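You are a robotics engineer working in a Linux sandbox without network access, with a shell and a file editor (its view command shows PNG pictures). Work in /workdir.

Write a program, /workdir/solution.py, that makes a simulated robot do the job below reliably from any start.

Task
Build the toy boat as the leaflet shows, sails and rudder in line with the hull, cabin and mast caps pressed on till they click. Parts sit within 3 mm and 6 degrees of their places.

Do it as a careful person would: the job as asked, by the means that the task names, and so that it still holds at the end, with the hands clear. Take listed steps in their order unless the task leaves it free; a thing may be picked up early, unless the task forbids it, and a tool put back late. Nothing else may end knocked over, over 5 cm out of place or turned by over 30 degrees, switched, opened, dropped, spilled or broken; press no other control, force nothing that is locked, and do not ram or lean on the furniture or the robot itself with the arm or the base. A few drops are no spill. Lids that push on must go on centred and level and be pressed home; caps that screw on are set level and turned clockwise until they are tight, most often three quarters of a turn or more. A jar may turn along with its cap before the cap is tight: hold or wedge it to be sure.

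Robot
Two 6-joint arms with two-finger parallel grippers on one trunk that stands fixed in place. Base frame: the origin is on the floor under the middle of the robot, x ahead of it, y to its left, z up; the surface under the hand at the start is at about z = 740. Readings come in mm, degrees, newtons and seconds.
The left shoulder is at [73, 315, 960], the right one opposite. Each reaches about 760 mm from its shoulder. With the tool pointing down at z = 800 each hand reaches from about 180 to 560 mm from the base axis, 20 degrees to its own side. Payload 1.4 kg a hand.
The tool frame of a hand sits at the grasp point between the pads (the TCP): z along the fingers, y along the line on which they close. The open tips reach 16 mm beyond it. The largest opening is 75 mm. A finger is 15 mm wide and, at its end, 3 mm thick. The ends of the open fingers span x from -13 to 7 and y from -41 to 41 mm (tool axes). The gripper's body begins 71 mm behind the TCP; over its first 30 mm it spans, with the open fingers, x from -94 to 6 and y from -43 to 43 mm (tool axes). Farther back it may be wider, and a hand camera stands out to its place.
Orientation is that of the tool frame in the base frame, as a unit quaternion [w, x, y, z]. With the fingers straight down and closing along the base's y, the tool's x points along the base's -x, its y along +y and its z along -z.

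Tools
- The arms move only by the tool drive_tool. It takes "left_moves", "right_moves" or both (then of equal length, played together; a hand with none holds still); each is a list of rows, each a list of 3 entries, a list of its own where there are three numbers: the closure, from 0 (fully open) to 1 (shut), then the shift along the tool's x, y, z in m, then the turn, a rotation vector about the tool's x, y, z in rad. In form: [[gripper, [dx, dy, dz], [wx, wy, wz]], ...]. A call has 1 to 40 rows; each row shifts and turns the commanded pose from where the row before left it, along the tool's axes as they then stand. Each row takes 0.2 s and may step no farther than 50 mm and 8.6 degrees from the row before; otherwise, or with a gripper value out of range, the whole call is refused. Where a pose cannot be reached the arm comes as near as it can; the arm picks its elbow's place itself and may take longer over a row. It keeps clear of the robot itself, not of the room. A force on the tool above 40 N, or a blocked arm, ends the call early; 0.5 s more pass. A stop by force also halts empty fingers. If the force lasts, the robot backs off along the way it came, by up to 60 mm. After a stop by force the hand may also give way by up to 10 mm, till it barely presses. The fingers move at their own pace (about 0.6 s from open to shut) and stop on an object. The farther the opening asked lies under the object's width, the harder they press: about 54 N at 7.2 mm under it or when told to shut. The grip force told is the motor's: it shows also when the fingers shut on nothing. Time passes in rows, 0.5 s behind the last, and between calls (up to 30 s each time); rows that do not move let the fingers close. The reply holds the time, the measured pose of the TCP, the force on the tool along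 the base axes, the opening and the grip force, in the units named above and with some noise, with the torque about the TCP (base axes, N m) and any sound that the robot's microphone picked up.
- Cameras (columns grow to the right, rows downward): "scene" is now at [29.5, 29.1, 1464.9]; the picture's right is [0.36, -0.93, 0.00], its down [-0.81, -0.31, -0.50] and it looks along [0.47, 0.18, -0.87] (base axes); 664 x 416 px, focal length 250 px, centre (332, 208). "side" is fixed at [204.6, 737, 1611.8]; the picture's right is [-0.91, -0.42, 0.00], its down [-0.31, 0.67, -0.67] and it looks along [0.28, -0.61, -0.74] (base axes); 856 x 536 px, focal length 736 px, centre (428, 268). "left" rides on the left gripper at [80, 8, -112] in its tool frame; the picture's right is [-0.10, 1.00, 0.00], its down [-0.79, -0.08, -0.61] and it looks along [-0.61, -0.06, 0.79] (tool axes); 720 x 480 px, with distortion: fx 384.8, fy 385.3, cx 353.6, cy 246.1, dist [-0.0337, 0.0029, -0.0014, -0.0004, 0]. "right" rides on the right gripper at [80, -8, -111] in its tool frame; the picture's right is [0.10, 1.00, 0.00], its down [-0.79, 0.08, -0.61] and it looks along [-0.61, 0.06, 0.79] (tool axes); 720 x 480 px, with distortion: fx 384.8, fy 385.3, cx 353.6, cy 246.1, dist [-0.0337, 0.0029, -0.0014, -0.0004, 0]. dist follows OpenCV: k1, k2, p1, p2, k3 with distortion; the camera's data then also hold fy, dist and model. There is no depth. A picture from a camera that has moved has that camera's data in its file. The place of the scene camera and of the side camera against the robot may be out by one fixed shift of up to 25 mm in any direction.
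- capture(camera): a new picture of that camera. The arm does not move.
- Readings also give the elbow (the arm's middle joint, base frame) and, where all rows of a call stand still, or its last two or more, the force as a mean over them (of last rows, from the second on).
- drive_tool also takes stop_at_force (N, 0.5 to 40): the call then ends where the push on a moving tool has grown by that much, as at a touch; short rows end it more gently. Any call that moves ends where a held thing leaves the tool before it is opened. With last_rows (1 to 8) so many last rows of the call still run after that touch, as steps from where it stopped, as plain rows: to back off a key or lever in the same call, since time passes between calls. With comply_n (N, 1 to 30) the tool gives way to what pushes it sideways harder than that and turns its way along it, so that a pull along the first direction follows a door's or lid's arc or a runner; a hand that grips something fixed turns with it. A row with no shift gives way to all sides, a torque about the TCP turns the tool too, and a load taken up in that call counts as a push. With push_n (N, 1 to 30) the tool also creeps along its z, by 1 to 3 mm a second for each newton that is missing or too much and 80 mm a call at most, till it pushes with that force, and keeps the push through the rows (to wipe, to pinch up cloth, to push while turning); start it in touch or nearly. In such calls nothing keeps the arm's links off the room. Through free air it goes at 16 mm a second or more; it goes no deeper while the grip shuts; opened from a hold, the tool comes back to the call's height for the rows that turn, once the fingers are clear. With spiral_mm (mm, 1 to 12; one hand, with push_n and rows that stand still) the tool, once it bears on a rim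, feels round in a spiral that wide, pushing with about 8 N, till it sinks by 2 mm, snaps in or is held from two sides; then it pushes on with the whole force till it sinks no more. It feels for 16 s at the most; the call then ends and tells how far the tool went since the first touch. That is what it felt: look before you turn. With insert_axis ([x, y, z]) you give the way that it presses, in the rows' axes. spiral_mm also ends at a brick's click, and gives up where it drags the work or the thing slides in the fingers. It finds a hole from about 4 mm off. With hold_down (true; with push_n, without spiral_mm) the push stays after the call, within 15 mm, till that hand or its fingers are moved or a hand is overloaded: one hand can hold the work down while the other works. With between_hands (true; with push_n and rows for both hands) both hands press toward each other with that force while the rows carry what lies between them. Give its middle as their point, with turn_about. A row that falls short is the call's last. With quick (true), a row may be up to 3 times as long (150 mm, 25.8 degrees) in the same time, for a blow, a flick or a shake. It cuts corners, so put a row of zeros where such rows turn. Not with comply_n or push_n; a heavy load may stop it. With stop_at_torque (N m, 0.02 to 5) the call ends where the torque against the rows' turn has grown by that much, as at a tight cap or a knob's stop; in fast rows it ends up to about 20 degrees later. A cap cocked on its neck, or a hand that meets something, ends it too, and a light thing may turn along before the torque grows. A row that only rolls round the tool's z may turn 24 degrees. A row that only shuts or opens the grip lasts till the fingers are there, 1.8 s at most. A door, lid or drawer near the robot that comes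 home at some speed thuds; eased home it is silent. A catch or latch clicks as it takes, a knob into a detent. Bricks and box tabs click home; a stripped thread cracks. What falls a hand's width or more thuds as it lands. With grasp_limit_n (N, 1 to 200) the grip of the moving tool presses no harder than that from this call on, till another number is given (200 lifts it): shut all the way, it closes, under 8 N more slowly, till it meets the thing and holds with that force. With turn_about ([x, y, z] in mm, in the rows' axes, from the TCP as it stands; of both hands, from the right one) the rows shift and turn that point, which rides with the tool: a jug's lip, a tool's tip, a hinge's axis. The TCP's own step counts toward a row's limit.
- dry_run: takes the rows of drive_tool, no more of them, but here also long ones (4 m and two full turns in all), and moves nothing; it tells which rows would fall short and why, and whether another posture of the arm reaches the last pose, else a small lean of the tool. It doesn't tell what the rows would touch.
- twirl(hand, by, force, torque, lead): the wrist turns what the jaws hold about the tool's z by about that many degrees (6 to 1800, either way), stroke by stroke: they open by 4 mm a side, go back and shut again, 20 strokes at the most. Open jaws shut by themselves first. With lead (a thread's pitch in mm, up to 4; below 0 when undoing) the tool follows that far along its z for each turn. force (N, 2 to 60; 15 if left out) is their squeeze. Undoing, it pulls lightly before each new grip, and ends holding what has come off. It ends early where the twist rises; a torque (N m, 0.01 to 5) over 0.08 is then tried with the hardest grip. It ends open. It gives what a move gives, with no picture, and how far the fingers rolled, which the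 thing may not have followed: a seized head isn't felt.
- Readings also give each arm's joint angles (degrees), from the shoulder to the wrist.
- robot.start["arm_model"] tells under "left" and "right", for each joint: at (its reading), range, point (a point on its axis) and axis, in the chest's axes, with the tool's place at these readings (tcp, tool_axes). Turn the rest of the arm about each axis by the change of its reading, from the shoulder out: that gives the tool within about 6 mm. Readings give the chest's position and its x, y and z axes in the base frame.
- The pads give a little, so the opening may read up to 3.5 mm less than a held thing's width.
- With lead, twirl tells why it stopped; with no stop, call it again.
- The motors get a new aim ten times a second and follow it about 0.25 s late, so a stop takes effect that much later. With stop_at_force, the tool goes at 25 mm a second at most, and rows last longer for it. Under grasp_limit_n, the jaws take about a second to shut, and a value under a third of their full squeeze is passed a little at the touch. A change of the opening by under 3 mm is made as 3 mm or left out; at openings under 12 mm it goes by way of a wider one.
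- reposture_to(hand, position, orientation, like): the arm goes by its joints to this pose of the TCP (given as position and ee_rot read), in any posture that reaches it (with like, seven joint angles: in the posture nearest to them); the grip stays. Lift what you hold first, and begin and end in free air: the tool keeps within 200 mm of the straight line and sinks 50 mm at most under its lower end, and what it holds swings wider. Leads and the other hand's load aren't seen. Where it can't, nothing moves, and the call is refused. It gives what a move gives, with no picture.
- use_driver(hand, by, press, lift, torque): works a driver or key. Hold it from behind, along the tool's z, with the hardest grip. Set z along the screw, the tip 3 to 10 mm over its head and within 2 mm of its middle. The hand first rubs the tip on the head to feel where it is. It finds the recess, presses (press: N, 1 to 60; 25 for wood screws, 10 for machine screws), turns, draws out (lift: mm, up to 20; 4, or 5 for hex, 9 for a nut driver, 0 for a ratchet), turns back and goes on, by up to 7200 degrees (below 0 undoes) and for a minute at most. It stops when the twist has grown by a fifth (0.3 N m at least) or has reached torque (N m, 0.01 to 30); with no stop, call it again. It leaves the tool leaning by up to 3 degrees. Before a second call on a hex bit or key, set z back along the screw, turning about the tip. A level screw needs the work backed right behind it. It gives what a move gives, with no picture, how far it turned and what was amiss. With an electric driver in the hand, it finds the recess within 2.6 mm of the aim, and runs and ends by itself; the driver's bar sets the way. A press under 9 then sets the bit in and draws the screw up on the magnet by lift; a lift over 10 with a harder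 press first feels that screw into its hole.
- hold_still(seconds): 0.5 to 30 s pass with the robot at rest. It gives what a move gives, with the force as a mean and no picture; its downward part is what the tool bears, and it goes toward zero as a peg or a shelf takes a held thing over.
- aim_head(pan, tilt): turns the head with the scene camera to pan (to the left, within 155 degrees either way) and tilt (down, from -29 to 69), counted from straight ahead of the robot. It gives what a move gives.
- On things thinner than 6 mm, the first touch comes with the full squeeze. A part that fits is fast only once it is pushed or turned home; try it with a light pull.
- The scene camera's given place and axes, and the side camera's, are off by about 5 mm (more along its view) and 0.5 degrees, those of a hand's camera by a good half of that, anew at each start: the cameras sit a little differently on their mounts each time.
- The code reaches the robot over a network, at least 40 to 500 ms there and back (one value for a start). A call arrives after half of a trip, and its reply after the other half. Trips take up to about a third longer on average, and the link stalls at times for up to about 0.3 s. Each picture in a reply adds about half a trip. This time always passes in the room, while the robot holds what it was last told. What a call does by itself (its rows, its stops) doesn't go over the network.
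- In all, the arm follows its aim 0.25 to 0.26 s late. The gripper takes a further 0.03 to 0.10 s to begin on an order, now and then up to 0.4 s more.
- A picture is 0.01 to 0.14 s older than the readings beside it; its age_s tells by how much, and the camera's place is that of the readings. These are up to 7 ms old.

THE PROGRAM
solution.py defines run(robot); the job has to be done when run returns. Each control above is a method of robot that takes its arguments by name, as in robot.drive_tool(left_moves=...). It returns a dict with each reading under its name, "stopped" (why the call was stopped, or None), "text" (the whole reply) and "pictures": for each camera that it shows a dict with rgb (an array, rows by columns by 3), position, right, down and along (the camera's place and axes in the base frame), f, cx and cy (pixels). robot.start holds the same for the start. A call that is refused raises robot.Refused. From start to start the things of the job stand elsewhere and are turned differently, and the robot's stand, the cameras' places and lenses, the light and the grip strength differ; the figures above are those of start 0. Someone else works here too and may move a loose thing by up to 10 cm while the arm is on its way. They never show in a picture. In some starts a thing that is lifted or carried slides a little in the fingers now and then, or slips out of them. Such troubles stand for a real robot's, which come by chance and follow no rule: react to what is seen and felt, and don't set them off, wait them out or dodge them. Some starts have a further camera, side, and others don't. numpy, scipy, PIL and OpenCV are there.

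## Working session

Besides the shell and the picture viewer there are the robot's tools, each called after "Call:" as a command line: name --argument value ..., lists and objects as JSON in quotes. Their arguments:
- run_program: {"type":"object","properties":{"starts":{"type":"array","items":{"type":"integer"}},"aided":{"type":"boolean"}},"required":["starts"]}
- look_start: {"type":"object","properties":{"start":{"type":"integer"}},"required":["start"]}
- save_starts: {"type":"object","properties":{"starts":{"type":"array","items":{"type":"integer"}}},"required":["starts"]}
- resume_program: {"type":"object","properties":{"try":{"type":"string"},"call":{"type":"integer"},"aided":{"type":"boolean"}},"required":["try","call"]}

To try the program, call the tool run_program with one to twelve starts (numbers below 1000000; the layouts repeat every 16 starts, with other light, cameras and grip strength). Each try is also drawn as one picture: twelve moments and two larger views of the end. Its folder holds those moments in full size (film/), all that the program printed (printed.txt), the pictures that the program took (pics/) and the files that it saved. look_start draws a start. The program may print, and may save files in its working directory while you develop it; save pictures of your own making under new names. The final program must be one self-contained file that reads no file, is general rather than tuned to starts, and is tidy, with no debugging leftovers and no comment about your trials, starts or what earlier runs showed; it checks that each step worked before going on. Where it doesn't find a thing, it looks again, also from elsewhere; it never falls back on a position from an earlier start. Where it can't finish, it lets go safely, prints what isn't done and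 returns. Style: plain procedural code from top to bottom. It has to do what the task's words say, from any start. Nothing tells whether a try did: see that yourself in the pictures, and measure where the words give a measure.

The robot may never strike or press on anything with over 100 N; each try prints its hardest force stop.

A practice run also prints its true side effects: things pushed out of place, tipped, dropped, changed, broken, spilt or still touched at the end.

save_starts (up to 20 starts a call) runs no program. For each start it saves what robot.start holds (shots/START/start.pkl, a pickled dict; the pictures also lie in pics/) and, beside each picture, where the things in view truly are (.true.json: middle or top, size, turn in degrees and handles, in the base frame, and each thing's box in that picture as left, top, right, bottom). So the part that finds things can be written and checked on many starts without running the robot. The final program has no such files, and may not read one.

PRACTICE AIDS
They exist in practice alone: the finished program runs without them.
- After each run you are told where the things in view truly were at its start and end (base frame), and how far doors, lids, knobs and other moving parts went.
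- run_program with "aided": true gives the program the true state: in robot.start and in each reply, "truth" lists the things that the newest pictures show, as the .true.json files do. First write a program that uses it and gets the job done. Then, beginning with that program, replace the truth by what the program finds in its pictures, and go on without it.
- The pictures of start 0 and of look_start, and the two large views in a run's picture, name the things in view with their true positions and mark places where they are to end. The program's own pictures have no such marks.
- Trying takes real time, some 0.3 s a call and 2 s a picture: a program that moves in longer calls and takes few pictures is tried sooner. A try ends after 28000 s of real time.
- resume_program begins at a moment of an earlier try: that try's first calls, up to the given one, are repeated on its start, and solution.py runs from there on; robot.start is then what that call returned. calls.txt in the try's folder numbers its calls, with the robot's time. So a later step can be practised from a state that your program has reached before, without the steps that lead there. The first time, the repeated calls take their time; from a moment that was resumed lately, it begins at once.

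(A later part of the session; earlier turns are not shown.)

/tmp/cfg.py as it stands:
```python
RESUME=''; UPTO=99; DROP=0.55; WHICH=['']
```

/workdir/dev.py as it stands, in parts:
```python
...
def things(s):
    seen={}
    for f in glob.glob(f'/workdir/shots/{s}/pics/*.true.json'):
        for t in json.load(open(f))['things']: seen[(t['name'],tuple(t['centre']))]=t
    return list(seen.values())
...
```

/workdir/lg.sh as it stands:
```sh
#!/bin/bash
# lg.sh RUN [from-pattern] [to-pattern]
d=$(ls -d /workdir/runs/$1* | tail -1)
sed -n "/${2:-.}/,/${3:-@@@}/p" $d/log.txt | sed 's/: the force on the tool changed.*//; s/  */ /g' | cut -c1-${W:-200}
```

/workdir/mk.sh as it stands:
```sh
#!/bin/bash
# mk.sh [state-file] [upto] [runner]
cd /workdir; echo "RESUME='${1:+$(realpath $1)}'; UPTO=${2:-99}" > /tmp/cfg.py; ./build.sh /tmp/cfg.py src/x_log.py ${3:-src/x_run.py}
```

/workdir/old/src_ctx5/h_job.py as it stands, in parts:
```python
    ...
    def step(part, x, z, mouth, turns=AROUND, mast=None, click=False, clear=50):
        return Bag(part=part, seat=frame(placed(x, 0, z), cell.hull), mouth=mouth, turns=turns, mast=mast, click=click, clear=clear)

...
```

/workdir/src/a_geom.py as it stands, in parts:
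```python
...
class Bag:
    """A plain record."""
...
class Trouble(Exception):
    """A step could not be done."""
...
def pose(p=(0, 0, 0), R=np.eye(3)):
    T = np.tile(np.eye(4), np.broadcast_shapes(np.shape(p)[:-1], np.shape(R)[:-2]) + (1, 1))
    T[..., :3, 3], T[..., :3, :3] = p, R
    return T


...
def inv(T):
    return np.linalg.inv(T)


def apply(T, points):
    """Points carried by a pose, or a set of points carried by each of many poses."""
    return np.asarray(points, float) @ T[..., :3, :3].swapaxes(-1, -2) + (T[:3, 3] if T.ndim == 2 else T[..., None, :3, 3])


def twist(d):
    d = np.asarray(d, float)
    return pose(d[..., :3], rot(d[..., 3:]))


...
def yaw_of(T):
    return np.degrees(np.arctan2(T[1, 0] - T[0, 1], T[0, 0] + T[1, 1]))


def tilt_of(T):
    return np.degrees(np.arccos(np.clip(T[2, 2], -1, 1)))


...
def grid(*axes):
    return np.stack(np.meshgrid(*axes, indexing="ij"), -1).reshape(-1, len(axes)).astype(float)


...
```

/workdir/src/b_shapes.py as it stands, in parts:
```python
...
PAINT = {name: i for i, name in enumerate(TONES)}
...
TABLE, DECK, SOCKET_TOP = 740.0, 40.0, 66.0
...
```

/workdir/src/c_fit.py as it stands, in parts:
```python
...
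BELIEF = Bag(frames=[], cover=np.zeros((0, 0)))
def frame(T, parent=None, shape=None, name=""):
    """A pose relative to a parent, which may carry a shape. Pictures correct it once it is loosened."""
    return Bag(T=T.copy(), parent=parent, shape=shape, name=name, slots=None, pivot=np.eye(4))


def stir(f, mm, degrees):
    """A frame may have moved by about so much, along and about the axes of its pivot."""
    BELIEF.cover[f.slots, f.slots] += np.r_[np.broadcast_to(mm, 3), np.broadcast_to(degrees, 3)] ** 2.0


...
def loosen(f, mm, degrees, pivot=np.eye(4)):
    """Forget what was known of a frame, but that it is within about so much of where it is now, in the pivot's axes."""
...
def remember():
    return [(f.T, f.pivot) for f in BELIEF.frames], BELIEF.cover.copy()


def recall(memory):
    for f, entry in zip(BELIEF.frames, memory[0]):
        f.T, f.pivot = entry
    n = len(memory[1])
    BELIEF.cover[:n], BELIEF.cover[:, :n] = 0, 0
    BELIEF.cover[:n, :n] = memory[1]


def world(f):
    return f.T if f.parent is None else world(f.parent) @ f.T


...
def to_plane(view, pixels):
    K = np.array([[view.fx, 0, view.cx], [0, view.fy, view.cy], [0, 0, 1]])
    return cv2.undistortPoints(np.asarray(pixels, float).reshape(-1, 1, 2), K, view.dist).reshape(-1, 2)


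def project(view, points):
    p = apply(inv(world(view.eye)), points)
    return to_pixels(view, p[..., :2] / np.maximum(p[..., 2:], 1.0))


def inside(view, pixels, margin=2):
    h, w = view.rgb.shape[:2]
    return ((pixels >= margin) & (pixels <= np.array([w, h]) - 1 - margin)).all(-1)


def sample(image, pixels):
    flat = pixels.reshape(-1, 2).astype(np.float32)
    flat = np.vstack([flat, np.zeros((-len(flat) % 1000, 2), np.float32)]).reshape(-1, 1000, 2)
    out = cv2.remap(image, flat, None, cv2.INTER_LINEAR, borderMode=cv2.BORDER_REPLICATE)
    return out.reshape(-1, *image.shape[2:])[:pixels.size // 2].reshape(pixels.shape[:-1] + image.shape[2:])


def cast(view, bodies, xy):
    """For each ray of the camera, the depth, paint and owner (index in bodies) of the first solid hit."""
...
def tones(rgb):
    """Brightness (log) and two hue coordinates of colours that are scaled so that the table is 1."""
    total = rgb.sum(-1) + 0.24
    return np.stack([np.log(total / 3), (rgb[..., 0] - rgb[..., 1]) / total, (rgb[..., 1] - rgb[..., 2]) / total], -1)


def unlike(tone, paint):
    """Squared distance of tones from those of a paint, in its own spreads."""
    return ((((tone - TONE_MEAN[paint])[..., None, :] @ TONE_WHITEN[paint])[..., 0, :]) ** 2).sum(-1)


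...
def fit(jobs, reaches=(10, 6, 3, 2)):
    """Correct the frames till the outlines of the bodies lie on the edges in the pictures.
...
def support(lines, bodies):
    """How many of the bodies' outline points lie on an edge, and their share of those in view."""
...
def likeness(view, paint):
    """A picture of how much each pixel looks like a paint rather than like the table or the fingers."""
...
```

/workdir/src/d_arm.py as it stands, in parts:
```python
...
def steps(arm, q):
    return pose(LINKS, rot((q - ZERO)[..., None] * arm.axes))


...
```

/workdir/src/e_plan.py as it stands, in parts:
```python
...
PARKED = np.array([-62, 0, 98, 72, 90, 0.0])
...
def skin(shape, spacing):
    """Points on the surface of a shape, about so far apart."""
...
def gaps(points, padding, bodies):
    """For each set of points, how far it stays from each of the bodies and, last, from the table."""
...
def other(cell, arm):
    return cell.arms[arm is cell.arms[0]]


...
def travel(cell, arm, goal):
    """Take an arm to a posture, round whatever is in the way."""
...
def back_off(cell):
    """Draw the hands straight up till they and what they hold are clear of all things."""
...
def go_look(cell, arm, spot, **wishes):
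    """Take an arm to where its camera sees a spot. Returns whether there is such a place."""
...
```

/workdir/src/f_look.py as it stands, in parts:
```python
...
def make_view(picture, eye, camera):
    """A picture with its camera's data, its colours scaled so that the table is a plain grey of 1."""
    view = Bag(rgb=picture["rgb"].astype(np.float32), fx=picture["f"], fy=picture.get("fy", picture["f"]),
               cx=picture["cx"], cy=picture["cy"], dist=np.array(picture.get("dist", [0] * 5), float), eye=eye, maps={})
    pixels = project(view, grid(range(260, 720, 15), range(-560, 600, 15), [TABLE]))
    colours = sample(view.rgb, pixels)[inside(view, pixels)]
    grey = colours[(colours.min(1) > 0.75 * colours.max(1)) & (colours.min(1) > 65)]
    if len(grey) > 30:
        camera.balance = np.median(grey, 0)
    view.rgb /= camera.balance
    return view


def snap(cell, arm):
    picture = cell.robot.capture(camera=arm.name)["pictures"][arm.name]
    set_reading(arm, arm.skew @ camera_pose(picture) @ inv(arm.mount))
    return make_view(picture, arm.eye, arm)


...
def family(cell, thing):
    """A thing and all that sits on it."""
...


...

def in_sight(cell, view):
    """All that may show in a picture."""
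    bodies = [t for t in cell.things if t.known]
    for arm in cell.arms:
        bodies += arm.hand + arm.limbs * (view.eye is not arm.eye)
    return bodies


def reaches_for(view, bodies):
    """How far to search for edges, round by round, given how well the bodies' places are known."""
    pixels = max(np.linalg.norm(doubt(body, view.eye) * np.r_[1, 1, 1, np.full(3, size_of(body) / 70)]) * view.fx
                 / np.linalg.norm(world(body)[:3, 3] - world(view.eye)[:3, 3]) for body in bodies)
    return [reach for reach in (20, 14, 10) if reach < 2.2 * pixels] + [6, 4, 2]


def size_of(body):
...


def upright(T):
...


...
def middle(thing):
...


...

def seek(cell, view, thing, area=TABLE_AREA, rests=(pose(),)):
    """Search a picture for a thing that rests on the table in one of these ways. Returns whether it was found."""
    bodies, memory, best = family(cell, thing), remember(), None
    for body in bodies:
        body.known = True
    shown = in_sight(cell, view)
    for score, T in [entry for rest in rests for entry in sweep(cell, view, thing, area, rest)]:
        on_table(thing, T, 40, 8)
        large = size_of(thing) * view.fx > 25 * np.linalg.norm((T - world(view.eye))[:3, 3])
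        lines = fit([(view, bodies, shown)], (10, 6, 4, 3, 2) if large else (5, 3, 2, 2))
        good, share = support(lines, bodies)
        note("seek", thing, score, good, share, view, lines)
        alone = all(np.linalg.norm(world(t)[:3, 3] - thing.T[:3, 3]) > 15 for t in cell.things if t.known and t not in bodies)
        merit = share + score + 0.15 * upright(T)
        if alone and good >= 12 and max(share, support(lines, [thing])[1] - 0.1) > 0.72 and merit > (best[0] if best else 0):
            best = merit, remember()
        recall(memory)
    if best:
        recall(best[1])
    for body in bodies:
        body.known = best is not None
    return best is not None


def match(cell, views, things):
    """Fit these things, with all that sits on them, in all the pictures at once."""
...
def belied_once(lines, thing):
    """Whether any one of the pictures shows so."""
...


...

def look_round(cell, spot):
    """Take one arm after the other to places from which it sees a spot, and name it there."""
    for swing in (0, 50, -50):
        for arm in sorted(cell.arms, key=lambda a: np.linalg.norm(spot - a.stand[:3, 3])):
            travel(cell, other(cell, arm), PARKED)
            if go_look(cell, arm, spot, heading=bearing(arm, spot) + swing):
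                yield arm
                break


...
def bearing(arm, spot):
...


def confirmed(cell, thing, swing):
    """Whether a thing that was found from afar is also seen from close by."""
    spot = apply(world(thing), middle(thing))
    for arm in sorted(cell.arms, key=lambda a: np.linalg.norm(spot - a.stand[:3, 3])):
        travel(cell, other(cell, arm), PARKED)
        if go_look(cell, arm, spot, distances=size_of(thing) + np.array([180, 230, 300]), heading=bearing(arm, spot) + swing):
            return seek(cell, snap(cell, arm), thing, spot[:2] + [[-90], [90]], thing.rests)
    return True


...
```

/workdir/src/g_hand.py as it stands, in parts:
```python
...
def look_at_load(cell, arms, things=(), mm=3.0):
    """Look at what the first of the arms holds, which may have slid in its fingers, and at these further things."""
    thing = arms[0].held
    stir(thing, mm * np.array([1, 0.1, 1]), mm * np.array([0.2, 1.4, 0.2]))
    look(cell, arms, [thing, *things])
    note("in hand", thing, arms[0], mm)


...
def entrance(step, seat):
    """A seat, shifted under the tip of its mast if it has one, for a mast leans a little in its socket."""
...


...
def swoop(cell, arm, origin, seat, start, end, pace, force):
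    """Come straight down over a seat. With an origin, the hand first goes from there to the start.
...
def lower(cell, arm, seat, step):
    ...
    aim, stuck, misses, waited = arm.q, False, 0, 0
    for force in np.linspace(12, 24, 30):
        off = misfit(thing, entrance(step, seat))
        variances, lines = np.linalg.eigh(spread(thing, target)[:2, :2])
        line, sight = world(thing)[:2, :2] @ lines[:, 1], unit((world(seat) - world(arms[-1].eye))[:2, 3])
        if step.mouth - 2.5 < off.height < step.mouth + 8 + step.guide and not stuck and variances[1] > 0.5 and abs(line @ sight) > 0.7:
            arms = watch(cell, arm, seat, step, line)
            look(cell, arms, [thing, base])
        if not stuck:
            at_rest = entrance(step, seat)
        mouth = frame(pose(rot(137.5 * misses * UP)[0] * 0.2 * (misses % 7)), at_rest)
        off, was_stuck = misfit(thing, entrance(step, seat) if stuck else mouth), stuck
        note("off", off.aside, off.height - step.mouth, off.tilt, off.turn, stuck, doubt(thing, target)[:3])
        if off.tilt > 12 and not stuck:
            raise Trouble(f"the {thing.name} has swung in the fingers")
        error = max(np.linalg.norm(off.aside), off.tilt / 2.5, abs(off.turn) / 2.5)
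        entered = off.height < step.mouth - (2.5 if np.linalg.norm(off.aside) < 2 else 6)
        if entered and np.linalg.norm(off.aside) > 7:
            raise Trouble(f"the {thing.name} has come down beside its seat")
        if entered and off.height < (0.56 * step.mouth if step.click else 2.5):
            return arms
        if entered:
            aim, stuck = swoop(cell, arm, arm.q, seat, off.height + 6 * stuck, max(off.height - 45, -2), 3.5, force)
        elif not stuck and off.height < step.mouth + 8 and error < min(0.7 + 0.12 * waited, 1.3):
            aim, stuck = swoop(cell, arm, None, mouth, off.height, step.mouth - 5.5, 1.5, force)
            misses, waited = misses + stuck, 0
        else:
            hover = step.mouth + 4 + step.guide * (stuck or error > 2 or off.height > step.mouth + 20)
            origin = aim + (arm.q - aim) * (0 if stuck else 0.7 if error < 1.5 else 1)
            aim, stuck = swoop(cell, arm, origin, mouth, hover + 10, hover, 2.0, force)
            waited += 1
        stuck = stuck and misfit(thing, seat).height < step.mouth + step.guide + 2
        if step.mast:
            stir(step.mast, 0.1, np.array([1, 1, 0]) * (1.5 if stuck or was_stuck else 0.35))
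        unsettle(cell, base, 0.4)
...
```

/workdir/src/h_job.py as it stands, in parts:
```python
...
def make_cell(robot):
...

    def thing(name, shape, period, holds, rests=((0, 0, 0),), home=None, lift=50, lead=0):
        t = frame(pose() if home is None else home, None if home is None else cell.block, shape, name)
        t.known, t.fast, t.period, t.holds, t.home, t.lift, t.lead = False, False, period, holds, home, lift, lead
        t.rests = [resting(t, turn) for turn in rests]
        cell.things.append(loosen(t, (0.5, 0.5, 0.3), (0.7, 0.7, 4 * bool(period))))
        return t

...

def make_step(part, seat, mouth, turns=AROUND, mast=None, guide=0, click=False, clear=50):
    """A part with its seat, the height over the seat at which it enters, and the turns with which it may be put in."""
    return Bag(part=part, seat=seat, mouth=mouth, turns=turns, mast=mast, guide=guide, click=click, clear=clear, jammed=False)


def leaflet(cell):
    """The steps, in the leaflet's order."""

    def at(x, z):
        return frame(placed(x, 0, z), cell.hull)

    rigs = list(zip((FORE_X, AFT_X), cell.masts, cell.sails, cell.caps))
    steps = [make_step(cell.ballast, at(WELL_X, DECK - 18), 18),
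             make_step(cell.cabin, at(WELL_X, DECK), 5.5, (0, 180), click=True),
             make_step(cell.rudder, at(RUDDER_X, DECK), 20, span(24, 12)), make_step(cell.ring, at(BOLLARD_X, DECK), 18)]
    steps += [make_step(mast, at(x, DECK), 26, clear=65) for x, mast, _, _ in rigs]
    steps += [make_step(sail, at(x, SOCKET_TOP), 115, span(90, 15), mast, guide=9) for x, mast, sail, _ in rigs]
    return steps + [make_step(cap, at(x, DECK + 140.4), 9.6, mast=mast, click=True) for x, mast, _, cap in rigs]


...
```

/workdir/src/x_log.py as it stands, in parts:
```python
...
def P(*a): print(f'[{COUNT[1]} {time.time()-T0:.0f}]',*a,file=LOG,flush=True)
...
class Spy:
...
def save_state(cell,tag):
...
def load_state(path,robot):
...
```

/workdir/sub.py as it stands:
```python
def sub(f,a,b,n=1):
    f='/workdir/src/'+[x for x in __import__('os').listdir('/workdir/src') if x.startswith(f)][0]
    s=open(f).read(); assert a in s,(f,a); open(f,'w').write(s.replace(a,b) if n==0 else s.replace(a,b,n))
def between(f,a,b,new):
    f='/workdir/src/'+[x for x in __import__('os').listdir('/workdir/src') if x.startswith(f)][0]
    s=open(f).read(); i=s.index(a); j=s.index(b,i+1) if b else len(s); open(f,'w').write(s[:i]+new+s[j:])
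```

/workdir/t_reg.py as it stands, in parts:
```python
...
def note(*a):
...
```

```bash
cd /workdir && cat src/x_probe4.py; grep -n -B6 -A6 spiral runs/014_start13/solution.py | head -60; for r in 009 010 011 012 013 014; do grep -h -i "felt\|sank\|sink\|since the first touch\|gave up" runs/${r}_start13/log.txt | cut -c1-400 | head -4; done; cut -c1-300 runs/029_start109/log.txt | grep -v "look v" | head -40
```

```text
def wig(cell,arm,seat,height,R,turns=3):
    t=np.linspace(0,1,38); r=R*np.minimum(np.minimum(.3+.8*t,t*12),(1-t)*12)
    offsets=r[:,None]*np.c_[np.cos(2*np.pi*turns*t),np.sin(2*np.pi*turns*t),0*t]
    return follow(cell,arm,joints_for(arm,pose(offsets)@over(arm.held,seat,height)))
def run(robot):
    robot=Spy(robot); cell=load_state(RESUME,robot); CELL[0]=cell
    step=cell.steps[cell.stage-2]; plan=plan_step(cell,step); arm=plan.arm; thing=step.part; base=cell.hull
    seat=frame(inv(world(base))@plan.seat,base); pick(cell,thing,plan)
    travel(cell,other(cell,arm),PARKED); travel(cell,arm,joints_for(arm,over(thing,seat,step.mouth+HOVER)))
    arms=watch(cell,arm,seat,step,(world(seat)-world(arm.eye))[:2,3]); unsettle(cell,base,3); look_at_load(cell,arms,[base])
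    aim=arm.q
    for angle in range(0,360,72):
      for mode in ('own3','own4.5','built'):
        mouth=frame(pose((1.3*np.cos(np.radians(angle)),1.3*np.sin(np.radians(angle)),0)),seat)
        for k in range(2):
            aim,stuck=swoop(cell,arm,arm.q,mouth,step.mouth+14,step.mouth+4,2.0,20); unsettle(cell,base,1); look_at_load(cell,arms,[base],.5)
        h0=world(base).copy()
        aim,stuck=swoop(cell,arm,None,mouth,misfit(thing,seat).height,step.mouth-5.5,1.5,20)
        unsettle(cell,base,.4); look_at_load(cell,arms,[base],1); o=misfit(thing,seat); f=arm.force
        if stuck:
            if mode=='built': r=drive(cell,{arm:still(arm,4)},push_n=6,spiral_mm=3,insert_axis=(-world(arm.tool)[2,:3]).tolist())
            else: wig(cell,arm,mouth,step.mouth-5.5,float(mode[3:]))
            unsettle(cell,base,2); look_at_load(cell,arms,[base],1)
        p=misfit(thing,seat)
        P('RES',angle,mode,stuck,o.aside,round(o.height-step.mouth,1),f,'->',p.aside,round(p.height-step.mouth,1),round(p.tilt,1),arm.force,'hull',untwist(inv(h0)@world(base))[[0,1,5]])
        if thing.fast: P('RES fast'); return
        follow(cell,arm,np.linspace(aim,joints_for(arm,over(thing,seat,step.mouth+12)),5)); unsettle(cell,base,1); look_at_load(cell,arms,[base],1)
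1257-    for _ in range(6):
1258-        height = misfit(thing, seat).height
1259-        reply = slide(cell, arm, over(thing, seat, max(height - 45, -2.5)), pace=4, stop_at_force=7)
1260-        off = misfit(thing, seat)
1261-        note("pushed", off.aside, off.height, off.tilt, arm.force)
1262-        if reply["stopped"] and off.height > 3:
1263:            clicked |= push(cell, arm, seat, 10, spiral_mm=3)
1264-        stir(root_of(seat), (1, 1, 0), (0, 0, 0.5))
1265-        look_at_load(cell, arms, [root_of(seat)])
1266-        off = misfit(thing, seat)
1267-        note("seen", off.aside, off.height, off.tilt, arm.force)
1268-        if off.height < 3:
1269-            break
[86 131]   says the left tool went since the first touch: [-1.7, -8.9, -6.9] / stopped in row 6 (left hand): it sank and bears again, or is held from two sides; the commanded pose is now the measured one
[128 193]   says the left tool went since the first touch: [-0.1, -0.8, 0.2]
[133 227]   says the left tool went since the first touch: [-0.4, -0.1, 0.5]
[178 294]   says the left tool went since the first touch: [1.3, 3.2, -2.8]
[70 68]   truth mast [391. 396. 827.] -79.0 0
[70 68]   truth mast cap [591. -42. 750.] -24.0 0
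[76 72] at grip cabin [ 0.8  0.7  0.1 -0.1  0.1  0. ]
[77 73] gripped 42.8 43
[79 75] in hand [-1.6  0.   1.2] 20.6 -0.5
[81 79] in hand [-1.4  0.   1. ] 20.8 -0.6
[91 96] RES 0 own3 True [ 1.5 -0.6] 0.2 [-0.5  0.4 11.7] -> [ 1.7 -0.7] -0.2 1.3 [-2.8 -4.7 11.6] hull [ 0.4 -0.9  0.1]
[103 117] RES 0 own4.5 True [1.9 0. ] -0.2 [-0.7 -0.4 11.2] -> [ 2.3 -0.2] -1.7 4.4 [-3.2 -3.3  8.7] hull [-0.1 -1.1  0.2]
[114 143]   says the right tool went since the first touch: [-0.2, 0.0, 0.3]
[115 144] RES 0 built True [ 0.8 -0.5] -0.4 [-2.5 -2.5  9.4] -> [ 1.4 -0.7] 0.4 1.0 [0.5 0.6 6.5] hull [ 1.6  0.1 -0.1]
[127 165] RES 72 own3 True [0.5 0. ] -1.2 [-1.9 -3.  11.6] -> [ 0.1 -0.3] -3.3 5.4 [-2.3 -2.8  7.5] hull [ 0.2  0.  -0. ]
[137 177] RES 72 own4.5 False [2. 0.] -2.2 [-1.4 -2.1 10.3] -> [2. 0.] -2.2 3.5 [-1.4 -2.1 10.3] hull [ 0.7 -0.1 -0. ]
[148 208]   says the right tool went since the first touch: [-2.2, -4.7, -4.4]
[149 210] RES 72 built True [1.8 0.2] -1.6 [-4.4 -4.7  9.9] -> [0.1 0. ] -4.9 1.1 [-5.8 -6.7 16.1] hull [ 7.  -1.7 -0.1]
[150 212]   truth boat hull [300.  21. 773.] -106.0 0
[150 212]   truth ballast weight [294.   2. 778.] -89.0 0
```

```bash
cd /workdir && python - <<'E'
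import glob,re,numpy as np
D={}
for d in sorted(glob.glob('runs/03[45]*')):
    L=open(d+'/log.txt').read().split('\n'); n=0
    for i,l in enumerate(L):
        if '] gripped' in l: n=0
        if '] look v' in l: last=l
        if '] in hand' in l:
            n+=1; m=re.findall(r'(?:v\d+|\|\|) (\S+) (\d+)/(\S+)',last)
            if m and n<3: D.setdefault((m[0][0],n),[]).append((float(m[0][2]),int(m[0][1])))
for k,v in sorted(D.items()):
    a=np.array(v); print(k,len(v),'pts',np.median(a[:,1]),np.sort(a[:,0])[:7],np.median(a[:,0]))
E
W=200 ./lg.sh 035_start304 '^\[464 ' '^\[482 ' | cut -c1-170
```

```text
('ballast', 1) 30 pts 73.0 [0.89 0.9  0.94 0.95 0.96 0.96 0.97] 0.99
('ballast', 2) 26 pts 64.5 [0.87 0.88 0.91 0.91 0.92 0.93 0.94] 0.97
('cabin', 1) 27 pts 186.0 [0.72 0.81 0.85 0.86 0.86 0.86 0.89] 0.92
('cabin', 2) 22 pts 179.0 [0.79 0.86 0.87 0.88 0.88 0.9  0.9 ] 0.91
('hull', 1) 25 pts 377.0 [0.18 0.5  0.8  0.87 0.88 0.89 0.91] 0.96
('hull', 2) 25 pts 365.0 [0.19 0.51 0.79 0.81 0.83 0.87 0.9 ] 0.95
('life_ring', 1) 24 pts 84.0 [0.88 0.9  0.91 0.92 0.93 0.93 0.93] 0.95
('life_ring', 2) 19 pts 78.0 [0.81 0.85 0.87 0.89 0.9  0.9  0.9 ] 0.91
('mast', 1) 46 pts 141.5 [0.66 0.7  0.74 0.76 0.77 0.77 0.77] 0.82
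('mast', 2) 41 pts 142.0 [0.73 0.73 0.76 0.77 0.78 0.78 0.78] 0.82
('mast_cap', 1) 35 pts 39.0 [0.6  0.77 0.77 0.77 0.82 0.86 0.87] 0.98
('mast_cap', 2) 31 pts 38.0 [0.58 0.7  0.75 0.78 0.79 0.81 0.83] 0.95
('red_sail', 1) 18 pts 163.5 [0.59 0.8  0.82 0.82 0.84 0.86 0.87] 0.895
('red_sail', 2) 14 pts 171.0 [0.6  0.67 0.78 0.79 0.81 0.82 0.83] 0.835
('rudder', 1) 21 pts 78.0 [0.55 0.69 0.86 0.86 0.86 0.87 0.87] 0.91
('rudder', 2) 20 pts 106.5 [0.8  0.81 0.85 0.86 0.88 0.9  0.9 ] 0.945
('white_sail', 1) 16 pts 159.5 [0.83 0.84 0.85 0.85 0.88 0.89 0.91] 0.915
('white_sail', 2) 14 pts 186.0 [0.74 0.78 0.83 0.85 0.86 0.86 0.89] 0.89
[464 652] DROP mast lift [446.7 382.7 788.3] opening 8.3 -> [([452.0, 378.0, 828.0], -61.0, 1)]
[467 654] look v102 mast 114/0.70
[467 654] in hand [ 1.5 0.2 -0.2] 30.1 -0.3
[469 658] truth white sail [466. 324. 831.] -34.0 1
[469 658] truth red sail [494. 366. 831.] -35.0 1
[469 658] truth rigging block [483. 310. 777.] -35.0 0
[474 666] look v103 mast 22/0.12 hull 40/0.75 || mast 77/0.88 hull 158/0.86 cabin 57/0.88 life_ring 17/1.00 rudder 15/1.00
[474 666] look v104 mast 140/0.77 || mast 78/0.88
[474 666] guess [3. 6. 0.] 0.80
[474 666] look v105 mast 135/0.76 || mast 70/0.89
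[474 666] guess [-3. -6. -8.] 0.74
[474 667] look v106 mast 135/0.77 || mast 80/0.89
[474 667] guess [ 0. 3. -8.] 0.77
[474 667] look v107 mast 125/0.74 || mast 64/0.88
[474 667] guess [ -6. -15. -8.] 0.69
[474 667] look v108 mast 140/0.79 || mast 87/0.91
[474 667] guess [ 3. 12. -8.] 0.79
[474 667] look v109 mast 119/0.72 || mast 63/0.88
[474 667] guess [-12. -12. 0.] 0.67
[474 667] look v110 mast 138/0.84 || mast 94/0.91
[474 667] guess [ 6. 21. -8.] 0.80
[474 667] look v111 mast 132/0.78 hull 40/0.83 || mast 79/0.86 hull 156/0.85 cabin 57/0.88 life_ring 17/1.00 rudder 15/1.00
[474 667] in hand [3. 0.8 7.9] 24.3 -5.0
[474 667] off [11.1 10. ] 15.3 7.5 0.0 False [0.6 0.5 1.1]
[478 675] look v112 mast 85/0.52 hull 106/1.00 || mast 24/0.25 hull 148/0.82 cabin 50/0.83 life_ring 17/1.00 rudder 14/0.93
[478 675] look v113 mast 118/0.78 || mast 81/0.83
[478 675] guess [3. 6. 0.] 0.79
[478 676] look v114 mast 118/0.74 || mast 75/0.82
[478 676] guess [ 3. 0. -8.] 0.73
[478 676] look v115 mast 117/0.81 || mast 85/0.82
[478 676] guess [ 6. 9. -8.] 0.78
[478 676] look v116 mast 117/0.72 || mast 71/0.80
[478 676] guess [-3. -6. -4.] 0.69
[478 676] look v117 mast 115/0.83 || mast 93/0.85
[478 676] guess [ 9. 18. -8.] 0.78
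[478 676] look v118 mast 113/0.71 || mast 63/0.78
[478 676] guess [ -3. -15. -8.] 0.64
[478 676] look v119 mast 109/0.72 || mast 55/0.77
[478 676] guess [ -6. -24. -8.] 0.60
[478 677] look v120 mast 119/0.79 hull 118/0.98 || mast 84/0.82 hull 149/0.85 cabin 54/0.84 life_ring 17/1.00 rudder 15/1.00
[478 677] off [14.4 0.4] -3.0 6.8 0.0 False [0.4 0.3 1.1]
[482 685] look v121 mast 103/0.68 hull 127/0.96 || mast 17/0.17 hull 153/0.85 cabin 49/0.84 life_ring 17/1.00 rudder 15/1.00
```

```bash
cd /workdir && export OPENBLAS_NUM_THREADS=1 && cp -r src old/src_ctx10 && python - <<'E'
from sub import *
# lower: tighter gate for the cabin, dither only after a miss that looked like a hit
sub('g_','''error < min(0.7 + 0.12 * waited, 1.3):
            aim, stuck = swoop(cell, arm, None, mouth, off.height, step.mouth - 5.5, 1.5, force)
            misses, waited = misses + stuck, 0
''','''error < step.play * min(1 + waited / 6, 1.85):
            aim, stuck = swoop(cell, arm, None, mouth, off.height, step.mouth - 5.5, 1.5, force)
            waited = 0
''')
sub('g_','''        if not stuck:
            at_rest = entrance(step, seat)
        mouth =''','''        if not stuck:
            at_rest = entrance(step, seat)
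        elif step.mast or np.linalg.norm(off.aside) < step.play:
            misses += 1
        mouth =''')
sub('h_','guide=0, click=False, clear=50):','guide=0, play=0.7, click=False, clear=50):')
sub('h_','''    return Bag(part=part, seat=seat, mouth=mouth, turns=turns, mast=mast, guide=guide, click=click, clear=clear, jammed=False)''',
'''    return Bag(part=part, seat=seat, mouth=mouth, turns=turns, mast=mast, guide=guide, play=play, click=click, clear=clear,
               jammed=False)''')
sub('h_','5.5, (0, 180), click=True)','5.5, (0, 180), play=0.4, click=True)')
sub('g_','''    stir(thing, mm * np.array([1, 0.1, 1]), mm * np.array([0.2, 1.4, 0.2]))
''','''    stir(thing, mm * np.array([1, 0.1, 1]), mm * np.array([0.2, 1.4, 0.2]))
    sink = np.r_[(world(thing) @ thing.pivot)[2, :3] * 6 * (mm > 1), 0, 0, 0]
    BELIEF.cover[np.ix_(thing.slots, thing.slots)] += np.outer(sink, sink)
''')
# views that outlast a move of the arms
sub('f_','''eye=eye, maps={})
''','''eye=eye, maps={},
               arms=None)
''')
between('f_','def in_sight','def reaches_for','''def in_sight(cell, view):
    """All that may show in a picture."""
    arms = view.arms or [body for arm in cell.arms for body in arm.hand + arm.limbs * (view.eye is not arm.eye)]
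    return [t for t in cell.things if t.known] + arms


''')
sub('f_','''def seek(''','''def has_room(cell, thing):
    """Whether a part, where it is thought to be, stays out of all other things."""
    points = apply(world(thing), np.vstack([skin(thing.shape, 10), middle(thing)]))
    others = [t for t in cell.things if t.known and t is not thing]
    return thing in (cell.hull, cell.block) or gaps(points[None], 0, others).min() > -5


def seek(''')
sub('f_','''        alone = all(np.linalg.norm(world(t)[:3, 3] - thing.T[:3, 3]) > 15 for t in cell.things if t.known and t not in bodies)
        merit = share + score + 0.15 * upright(T)
        if alone and good >= 12 and max(share, support(lines, [thing])[1] - 0.1) > 0.72 and merit > (best[0] if best else 0):
''','''        merit, share = share + score + 0.15 * upright(T), max(share, support(lines, [thing])[1] - 0.1)
        if good >= 12 and share > 0.72 and merit > (best[0] if best else 0) and has_room(cell, thing):
''')
between('f_','def confirmed',None,'''def pictures_of(cell, thing, spot):
    """Pictures of a spot from up to three sides, which stay valid when the arms move on."""
    views = []
    for eye, arm in zip(cell.eyes, look_round(cell, spot, distances=size_of(thing) + np.array([200, 250, 320]))):
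        view, memory = snap(cell, arm), remember()
        marks = [t for t in (cell.hull, cell.block) if t.known and t is not thing and t.parent is None]
        if marks and support(match(cell, [view], marks), marks)[1] < 0.6:
            recall(memory)
        view.arms = [frame(world(body), None, body.shape, body.name) for body in in_sight(cell, view) if body not in cell.things]
        eye.T, view.eye = world(arm.eye), loosen(eye, 2, 0.2)
        views.append(view)
    return views


def traces(cell, view, paints, points):
    """For each paint, how well each of these points in space goes with a picture; middling where that can't show it."""
    h, w = view.rgb.shape[:2]
    depth, expected, _ = cast(view, in_sight(cell, view), to_plane(view, grid(range(0, h, 2), range(0, w, 2))[:, ::-1] + 0.5))
    depth, expected = (a.reshape(h // 2, -1).repeat(2, 0).repeat(2, 1) for a in (np.minimum(depth, 9999), expected))
    tone = tones(cv2.GaussianBlur(view.rgb, (0, 0), 0.8))
    picture = Bag(maps={"tone": tone, "plain": np.minimum(unlike(tone, expected), unlike(tone, PAINT["table"]))})
    pixels = project(view, points)
    shown = inside(view, pixels) & (sample(depth.astype(np.float32), pixels) > apply(inv(world(view.eye)), points)[:, 2] - 4)
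    return np.array([np.where(shown, sample(cv2.dilate(likeness(picture, k), np.ones((3, 3))), pixels), 0.35) for k in paints])


def attitudes(cell, views, thing, spot):
    """Poses near a spot, in any attitude, at which a thing's colours agree with all the pictures."""
    skins = [(PAINT[s.paint], skin([s], size_of(thing) / 9)) for s in thing.shape if s.paint != "dark"]
    paints, kinds = np.unique(np.concatenate([np.full(len(p), k) for k, p in skins]), return_inverse=True)
    points = 0.9 * (np.vstack([p for _, p in skins]) - middle(thing))
    corner, size = np.r_[spot[:2] - 165, TABLE], np.array([111, 111, 40])
    cells = corner + 3 * grid(*map(range, size))
    fitness = np.exp(np.mean([np.log(traces(cell, view, paints, cells) + 0.04) for view in views], 0))
    chance = np.random.default_rng(0)

    def score(T):
        index = np.round((apply(T, points) - corner) / 3).astype(int)
        within = ((index >= 0) & (index < size)).all(-1)
        return (fitness[kinds, np.ravel_multi_index(np.moveaxis(index, -1, 0), size, mode="clip")] * within).mean(-1)

    weights = fitness.max(0) ** 10
    T = pose(cells[chance.choice(len(cells), 20000, p=weights / weights.sum())], Rotation.random(20000, chance).as_matrix())
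    T = T @ pose(-chance.choice(points, len(T)))
    T = T[np.argsort(-score(T))[:300]]
    for stride in np.geomspace(1, 0.1, 30):
        moves = chance.normal(0, stride, (len(T), 10, 6)) * np.repeat([size_of(thing) / 9, 20], 3) * (np.arange(10) > 0)[:, None]
        tries = T[:, None] @ twist(moves)
        T = tries[np.arange(len(T)), score(tries).argmax(1)]
    best = []
    for one in T[np.argsort(-score(T))]:
        axes = slice(0 if thing.period == 360 else 2, 3)
        if len(best) < 10 and all(np.abs((one - two)[:3, axes]).max() > 0.4 or np.abs(one - two).max() > 15 for two in best):
            best.append(one)
    return np.array(best) @ pose(-middle(thing))


def locate(cell, thing, spot):
    """Find a thing near a spot from several sides: resting on the table, or else leaning or lying on something."""
    views, bodies = pictures_of(cell, thing, spot), family(cell, thing)

    def merit():
        lines = fit([(view, bodies, in_sight(cell, view)) for view in views], (14, 10, 6, 4, 2))
        good, share = support(lines, [thing])
        note("look", views, lines, bodies)
        return share * good ** 0.3 * (good >= 20 and share > 0.7 and not belied_once(lines, thing) and has_room(cell, thing))

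    for view in views:
        memory = remember()
        if seek(cell, view, thing, spot[:2] + [[-130], [130]], thing.rests) and merit():
            return True
        recall(memory)
    thing.known, best = False, (0, remember())
    for T in attitudes(cell, views, thing, spot) if len(views) > 1 and thing not in (cell.hull, cell.block) else ():
        memory = remember()
        thing.T, thing.known = T, True
        loosen(thing, 4, 6, pose(middle(thing), T[:3, :3].T))
        best = max(best, (merit(), remember()), key=lambda entry: entry[0])
        note("attitude", apply(thing.T, middle(thing)), tilt_of(thing.T), yaw_of(thing.T), "%.2f" % best[0])
        recall(memory)
    recall(best[1])
    for body in bodies:
        body.known = best[0] > 0
    return thing.known


def search(cell, thing):
    """Look for a thing where it was last, then over the whole table, and then at the hull and the block."""
    last = apply(thing.T, middle(thing))
    spots = [(560, -330), (340, -330), (600, -50), (360, -20), (600, 200), (340, 200), (520, 500)]
    spots = [last[:2]] * bool(thing.T[2, 3]) + sorted(spots, key=lambda p: np.linalg.norm(p - last[:2]))
    for number, spot in enumerate(np.c_[spots, np.full(len(spots), TABLE + 30)]):
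        for arm in sorted(cell.arms, key=lambda a: np.linalg.norm(spot - a.stand[:3, 3])):
            travel(cell, other(cell, arm), PARKED)
            if go_look(cell, arm, spot, distances=(330, 400, 470, 560), lowest=985, heading=bearing(arm, spot), pitch=0):
                if seek(cell, snap(cell, arm), thing, rests=thing.rests) and locate(cell, thing, apply(thing.T, middle(thing))):
                    return
        if number == 0 and locate(cell, thing, spot):
            return
    for base, x in ((cell.hull, -110), (cell.hull, 80), (cell.block, 0)):
        if base.known and locate(cell, thing, apply(world(base), (x, 0, 30))):
            return
    raise Trouble(f"the {thing.name} is not to be seen")
''')
sub('f_','''def look_round(cell, spot):''','''def look_round(cell, spot, **wishes):''')
sub('f_','''heading=bearing(arm, spot) + swing):
                yield arm''','''heading=bearing(arm, spot) + swing, **wishes):
                yield arm''')
sub('h_','''
    def thing(name''','''    cell.eyes = [loosen(frame(pose()), 0, 0) for _ in range(3)]

    def thing(name''')
E
cat > src/x_pics.py <<'E'
def run(robot):
    robot=Spy(robot); cell=load_state(RESUME,robot); CELL[0]=cell
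    cell.eyes = [loosen(frame(pose()), 0, 0) for _ in range(3)]
    back_off(cell); thing=cell.steps[cell.stage-2].part
    spot=np.r_[apply(thing.T,middle(thing))[:2],TABLE+30]
    views=pictures_of(cell,thing,spot); cell.views=views; cell.spot=spot; save_state(cell,'views')
    search(cell,thing); P('FOUND',apply(thing.T,middle(thing)),tilt_of(thing.T),yaw_of(thing.T)); save_state(cell,'found')
E
./mk.sh runs/035_start300/state_0820_trouble.pkl 99 src/x_pics.py
```

```text
(no output)
```

Call:
resume_program --try "035_start300" --call 820 --aided true

```text
start 300: the program ran to its end; ended at 1108 s after 30 calls; force stops 1, the hardest at 40 N; side effects: none; picture: runs/036_start300/film.png
truly, at the start (base frame, mm): boat hull middle [554.0, 78.0, 773.0], turned 92.0 degrees; ballast weight middle [410.0, -69.0, 756.0], turned 2.0 degrees; life ring middle [400.0, 87.0, 747.0], turned -67.0 degrees; rudder middle [478.0, 321.0, 769.0], turned 72.0 degrees; mast middle [420.0, 464.0, 827.0], turned -108.0 degrees; white sail middle [461.0, 427.0, 831.0], turned -108.0 degrees; mast middle [402.0, 407.0, 827.0], turned -108.0 degrees; red sail middle [508.0, 412.0, 831.0], turned -108.0 degrees; boat cabin middle [614.0, -275.0, 751.0], turned 131.0 degrees; mast cap middle [449.0, -169.0, 750.0], turned -116.0 degrees; mast cap middle [467.0, 10.0, 750.0], turned 167.0 degrees; rigging block middle [451.0, 406.0, 777.0], turned -108.0 degrees
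truly, at the end (base frame, mm): boat hull middle [316.0, 33.0, 773.0], turned -76.0 degrees; ballast weight middle [321.0, 14.0, 779.0], turned 2.0 degrees; life ring middle [297.0, 113.0, 788.0], turned -134.0 degrees; rudder middle [281.0, 174.0, 771.0], turned -76.0 degrees; mast middle [307.0, 67.0, 855.0], turned 164.0 degrees; white sail middle [533.0, 422.0, 766.0], turned -104.0 degrees; mast middle [333.0, -37.0, 855.0], turned -132.0 degrees; red sail middle [323.0, 3.0, 858.0], turned -78.0 degrees; boat cabin middle [296.0, 493.0, 751.0], turned -90.0 degrees; mast cap middle [450.0, -172.0, 750.0], turned -116.0 degrees; mast cap middle [467.0, 10.0, 750.0], turned 167.0 degrees; rigging block middle [424.0, 397.0, 777.0], turned -90.0 degrees; leaflet middle [791.0, -138.0, 873.0], turned -92.0 degrees
```

```bash
cd /workdir && ls && wc -l src/*.py && cat build.sh mk.sh && cat runs/036_start300/log.txt | tail -40
```

```text
build.sh
dev.py
e1.py
ent.py
l.sh
lg.sh
mk.sh
mont.py
old
one.py
pics
pk.py
rp.py
runs
seen.py
shots
show.py
solution.py
src
st.py
start0
sub.py
summ.py
t_a.py
t_b.py
t_cap.py
t_dry.py
t_k.py
t_lie.py
t_moor.py
t_plan.py
t_pro.py
t_reg.py
t_sc.py
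t_scene.py
t_way.py
tol.py
tonefit.py
view
zoom.py
   140 src/a_geom.py
    85 src/b_shapes.py
   312 src/c_fit.py
   153 src/d_arm.py
   206 src/e_plan.py
   432 src/f_look.py
   335 src/g_hand.py
   298 src/h_job.py
    36 src/x_drop.py
    75 src/x_log.py
     7 src/x_pics.py
    45 src/x_probe1.py
     5 src/x_probe2.py
    29 src/x_probe3.py
    27 src/x_probe4.py
    16 src/x_probe5.py
    25 src/x_run.py
    68 src/xlib.py
  2294 total
#!/bin/bash
# build.sh [extra files]: solution.py from the sources, with dev files behind
cd /workdir; : > solution.py
for f in src/[a-h]_*.py "$@"; do cat $f >> solution.py; printf '\n\n' >> solution.py; done
python - <<'P'
s=open('/workdir/solution.py').read().rstrip()+'\n'; open('/workdir/solution.py','w').write(s); compile(s,'solution.py','exec')
P
#!/bin/bash
# mk.sh [state-file] [upto] [runner]
cd /workdir; echo "RESUME='${1:+$(realpath $1)}'; UPTO=${2:-99}" > /tmp/cfg.py; ./build.sh /tmp/cfg.py src/x_log.py ${3:-src/x_run.py}
[821 687]   truth mast [333. -37. 855.] -132.0 2
[821 687]   truth mast cap [467.  10. 750.] 167.0 0
[824 690] look v001 hull 138/0.97 ballast 13/0.68 red_sail 56/0.76
[828 693] look v002 mast 21/0.23 red_sail 144/0.44 rigging_block 29/1.00
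[832 696] look v003 hull 225/0.87 ballast 25/0.96 red_sail 112/0.76
[832 696] == state views
[835 698] travel left 2 [40.  -4.1 95.9 67.8 90.6 10.5] [ 0.4 -1.1  2.7 -2.2 -0.2 -0.1] None
[838 700] seek mast cap 0.80 20 1.00 [465.   12.2 740. ] 0
[838 700] seek mast cap 0.79 6 1.00 [ 449.3 -168.7  740. ] 0
[838 700] seek mast cap 0.83 20 1.00 [471.5   8.7 749. ] 152
[838 700] seek mast cap 0.82 7 1.00 [ 453.1 -175.8  749. ] 120
[838 700] seek mast cap 0.80 20 0.80 [457.2  16.8 749. ] -29
[838 700] seek mast cap 0.77 8 1.00 [ 443.  -163.2  749. ] -45
[838 700] seek mast cap 0.74 12 1.00 [ 446.8 -165.9  760. ] -125
[838 700] seek mast cap 0.70 20 0.80 [461.8  13.9 760. ] 162
[842 703] look v004 hull 157/0.97 ballast 17/0.74 red_sail 47/0.70
[846 706] look v005 hull 68/1.00 rigging_block 75/0.95
[850 710] look v006 hull 197/0.87 ballast 31/0.97 red_sail 116/0.85
[850 711] seek mast cap 0.72 43 1.00 [465.9  10.5 740. ] 0
[850 711] seek mast cap 0.81 42 0.98 [471.    5.2 748.9] 134
[850 711] seek mast cap 0.69 42 0.78 [463.4  13.1 759.9] -56
[850 711] look v007 mast_cap 43/1.00 || mast_cap 44/1.00 || mast_cap 43/0.98
[850 711] FOUND [465.7  10.4 750. ] 0.005252002795478292 0.6284929751280178
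[850 711] == state found
```

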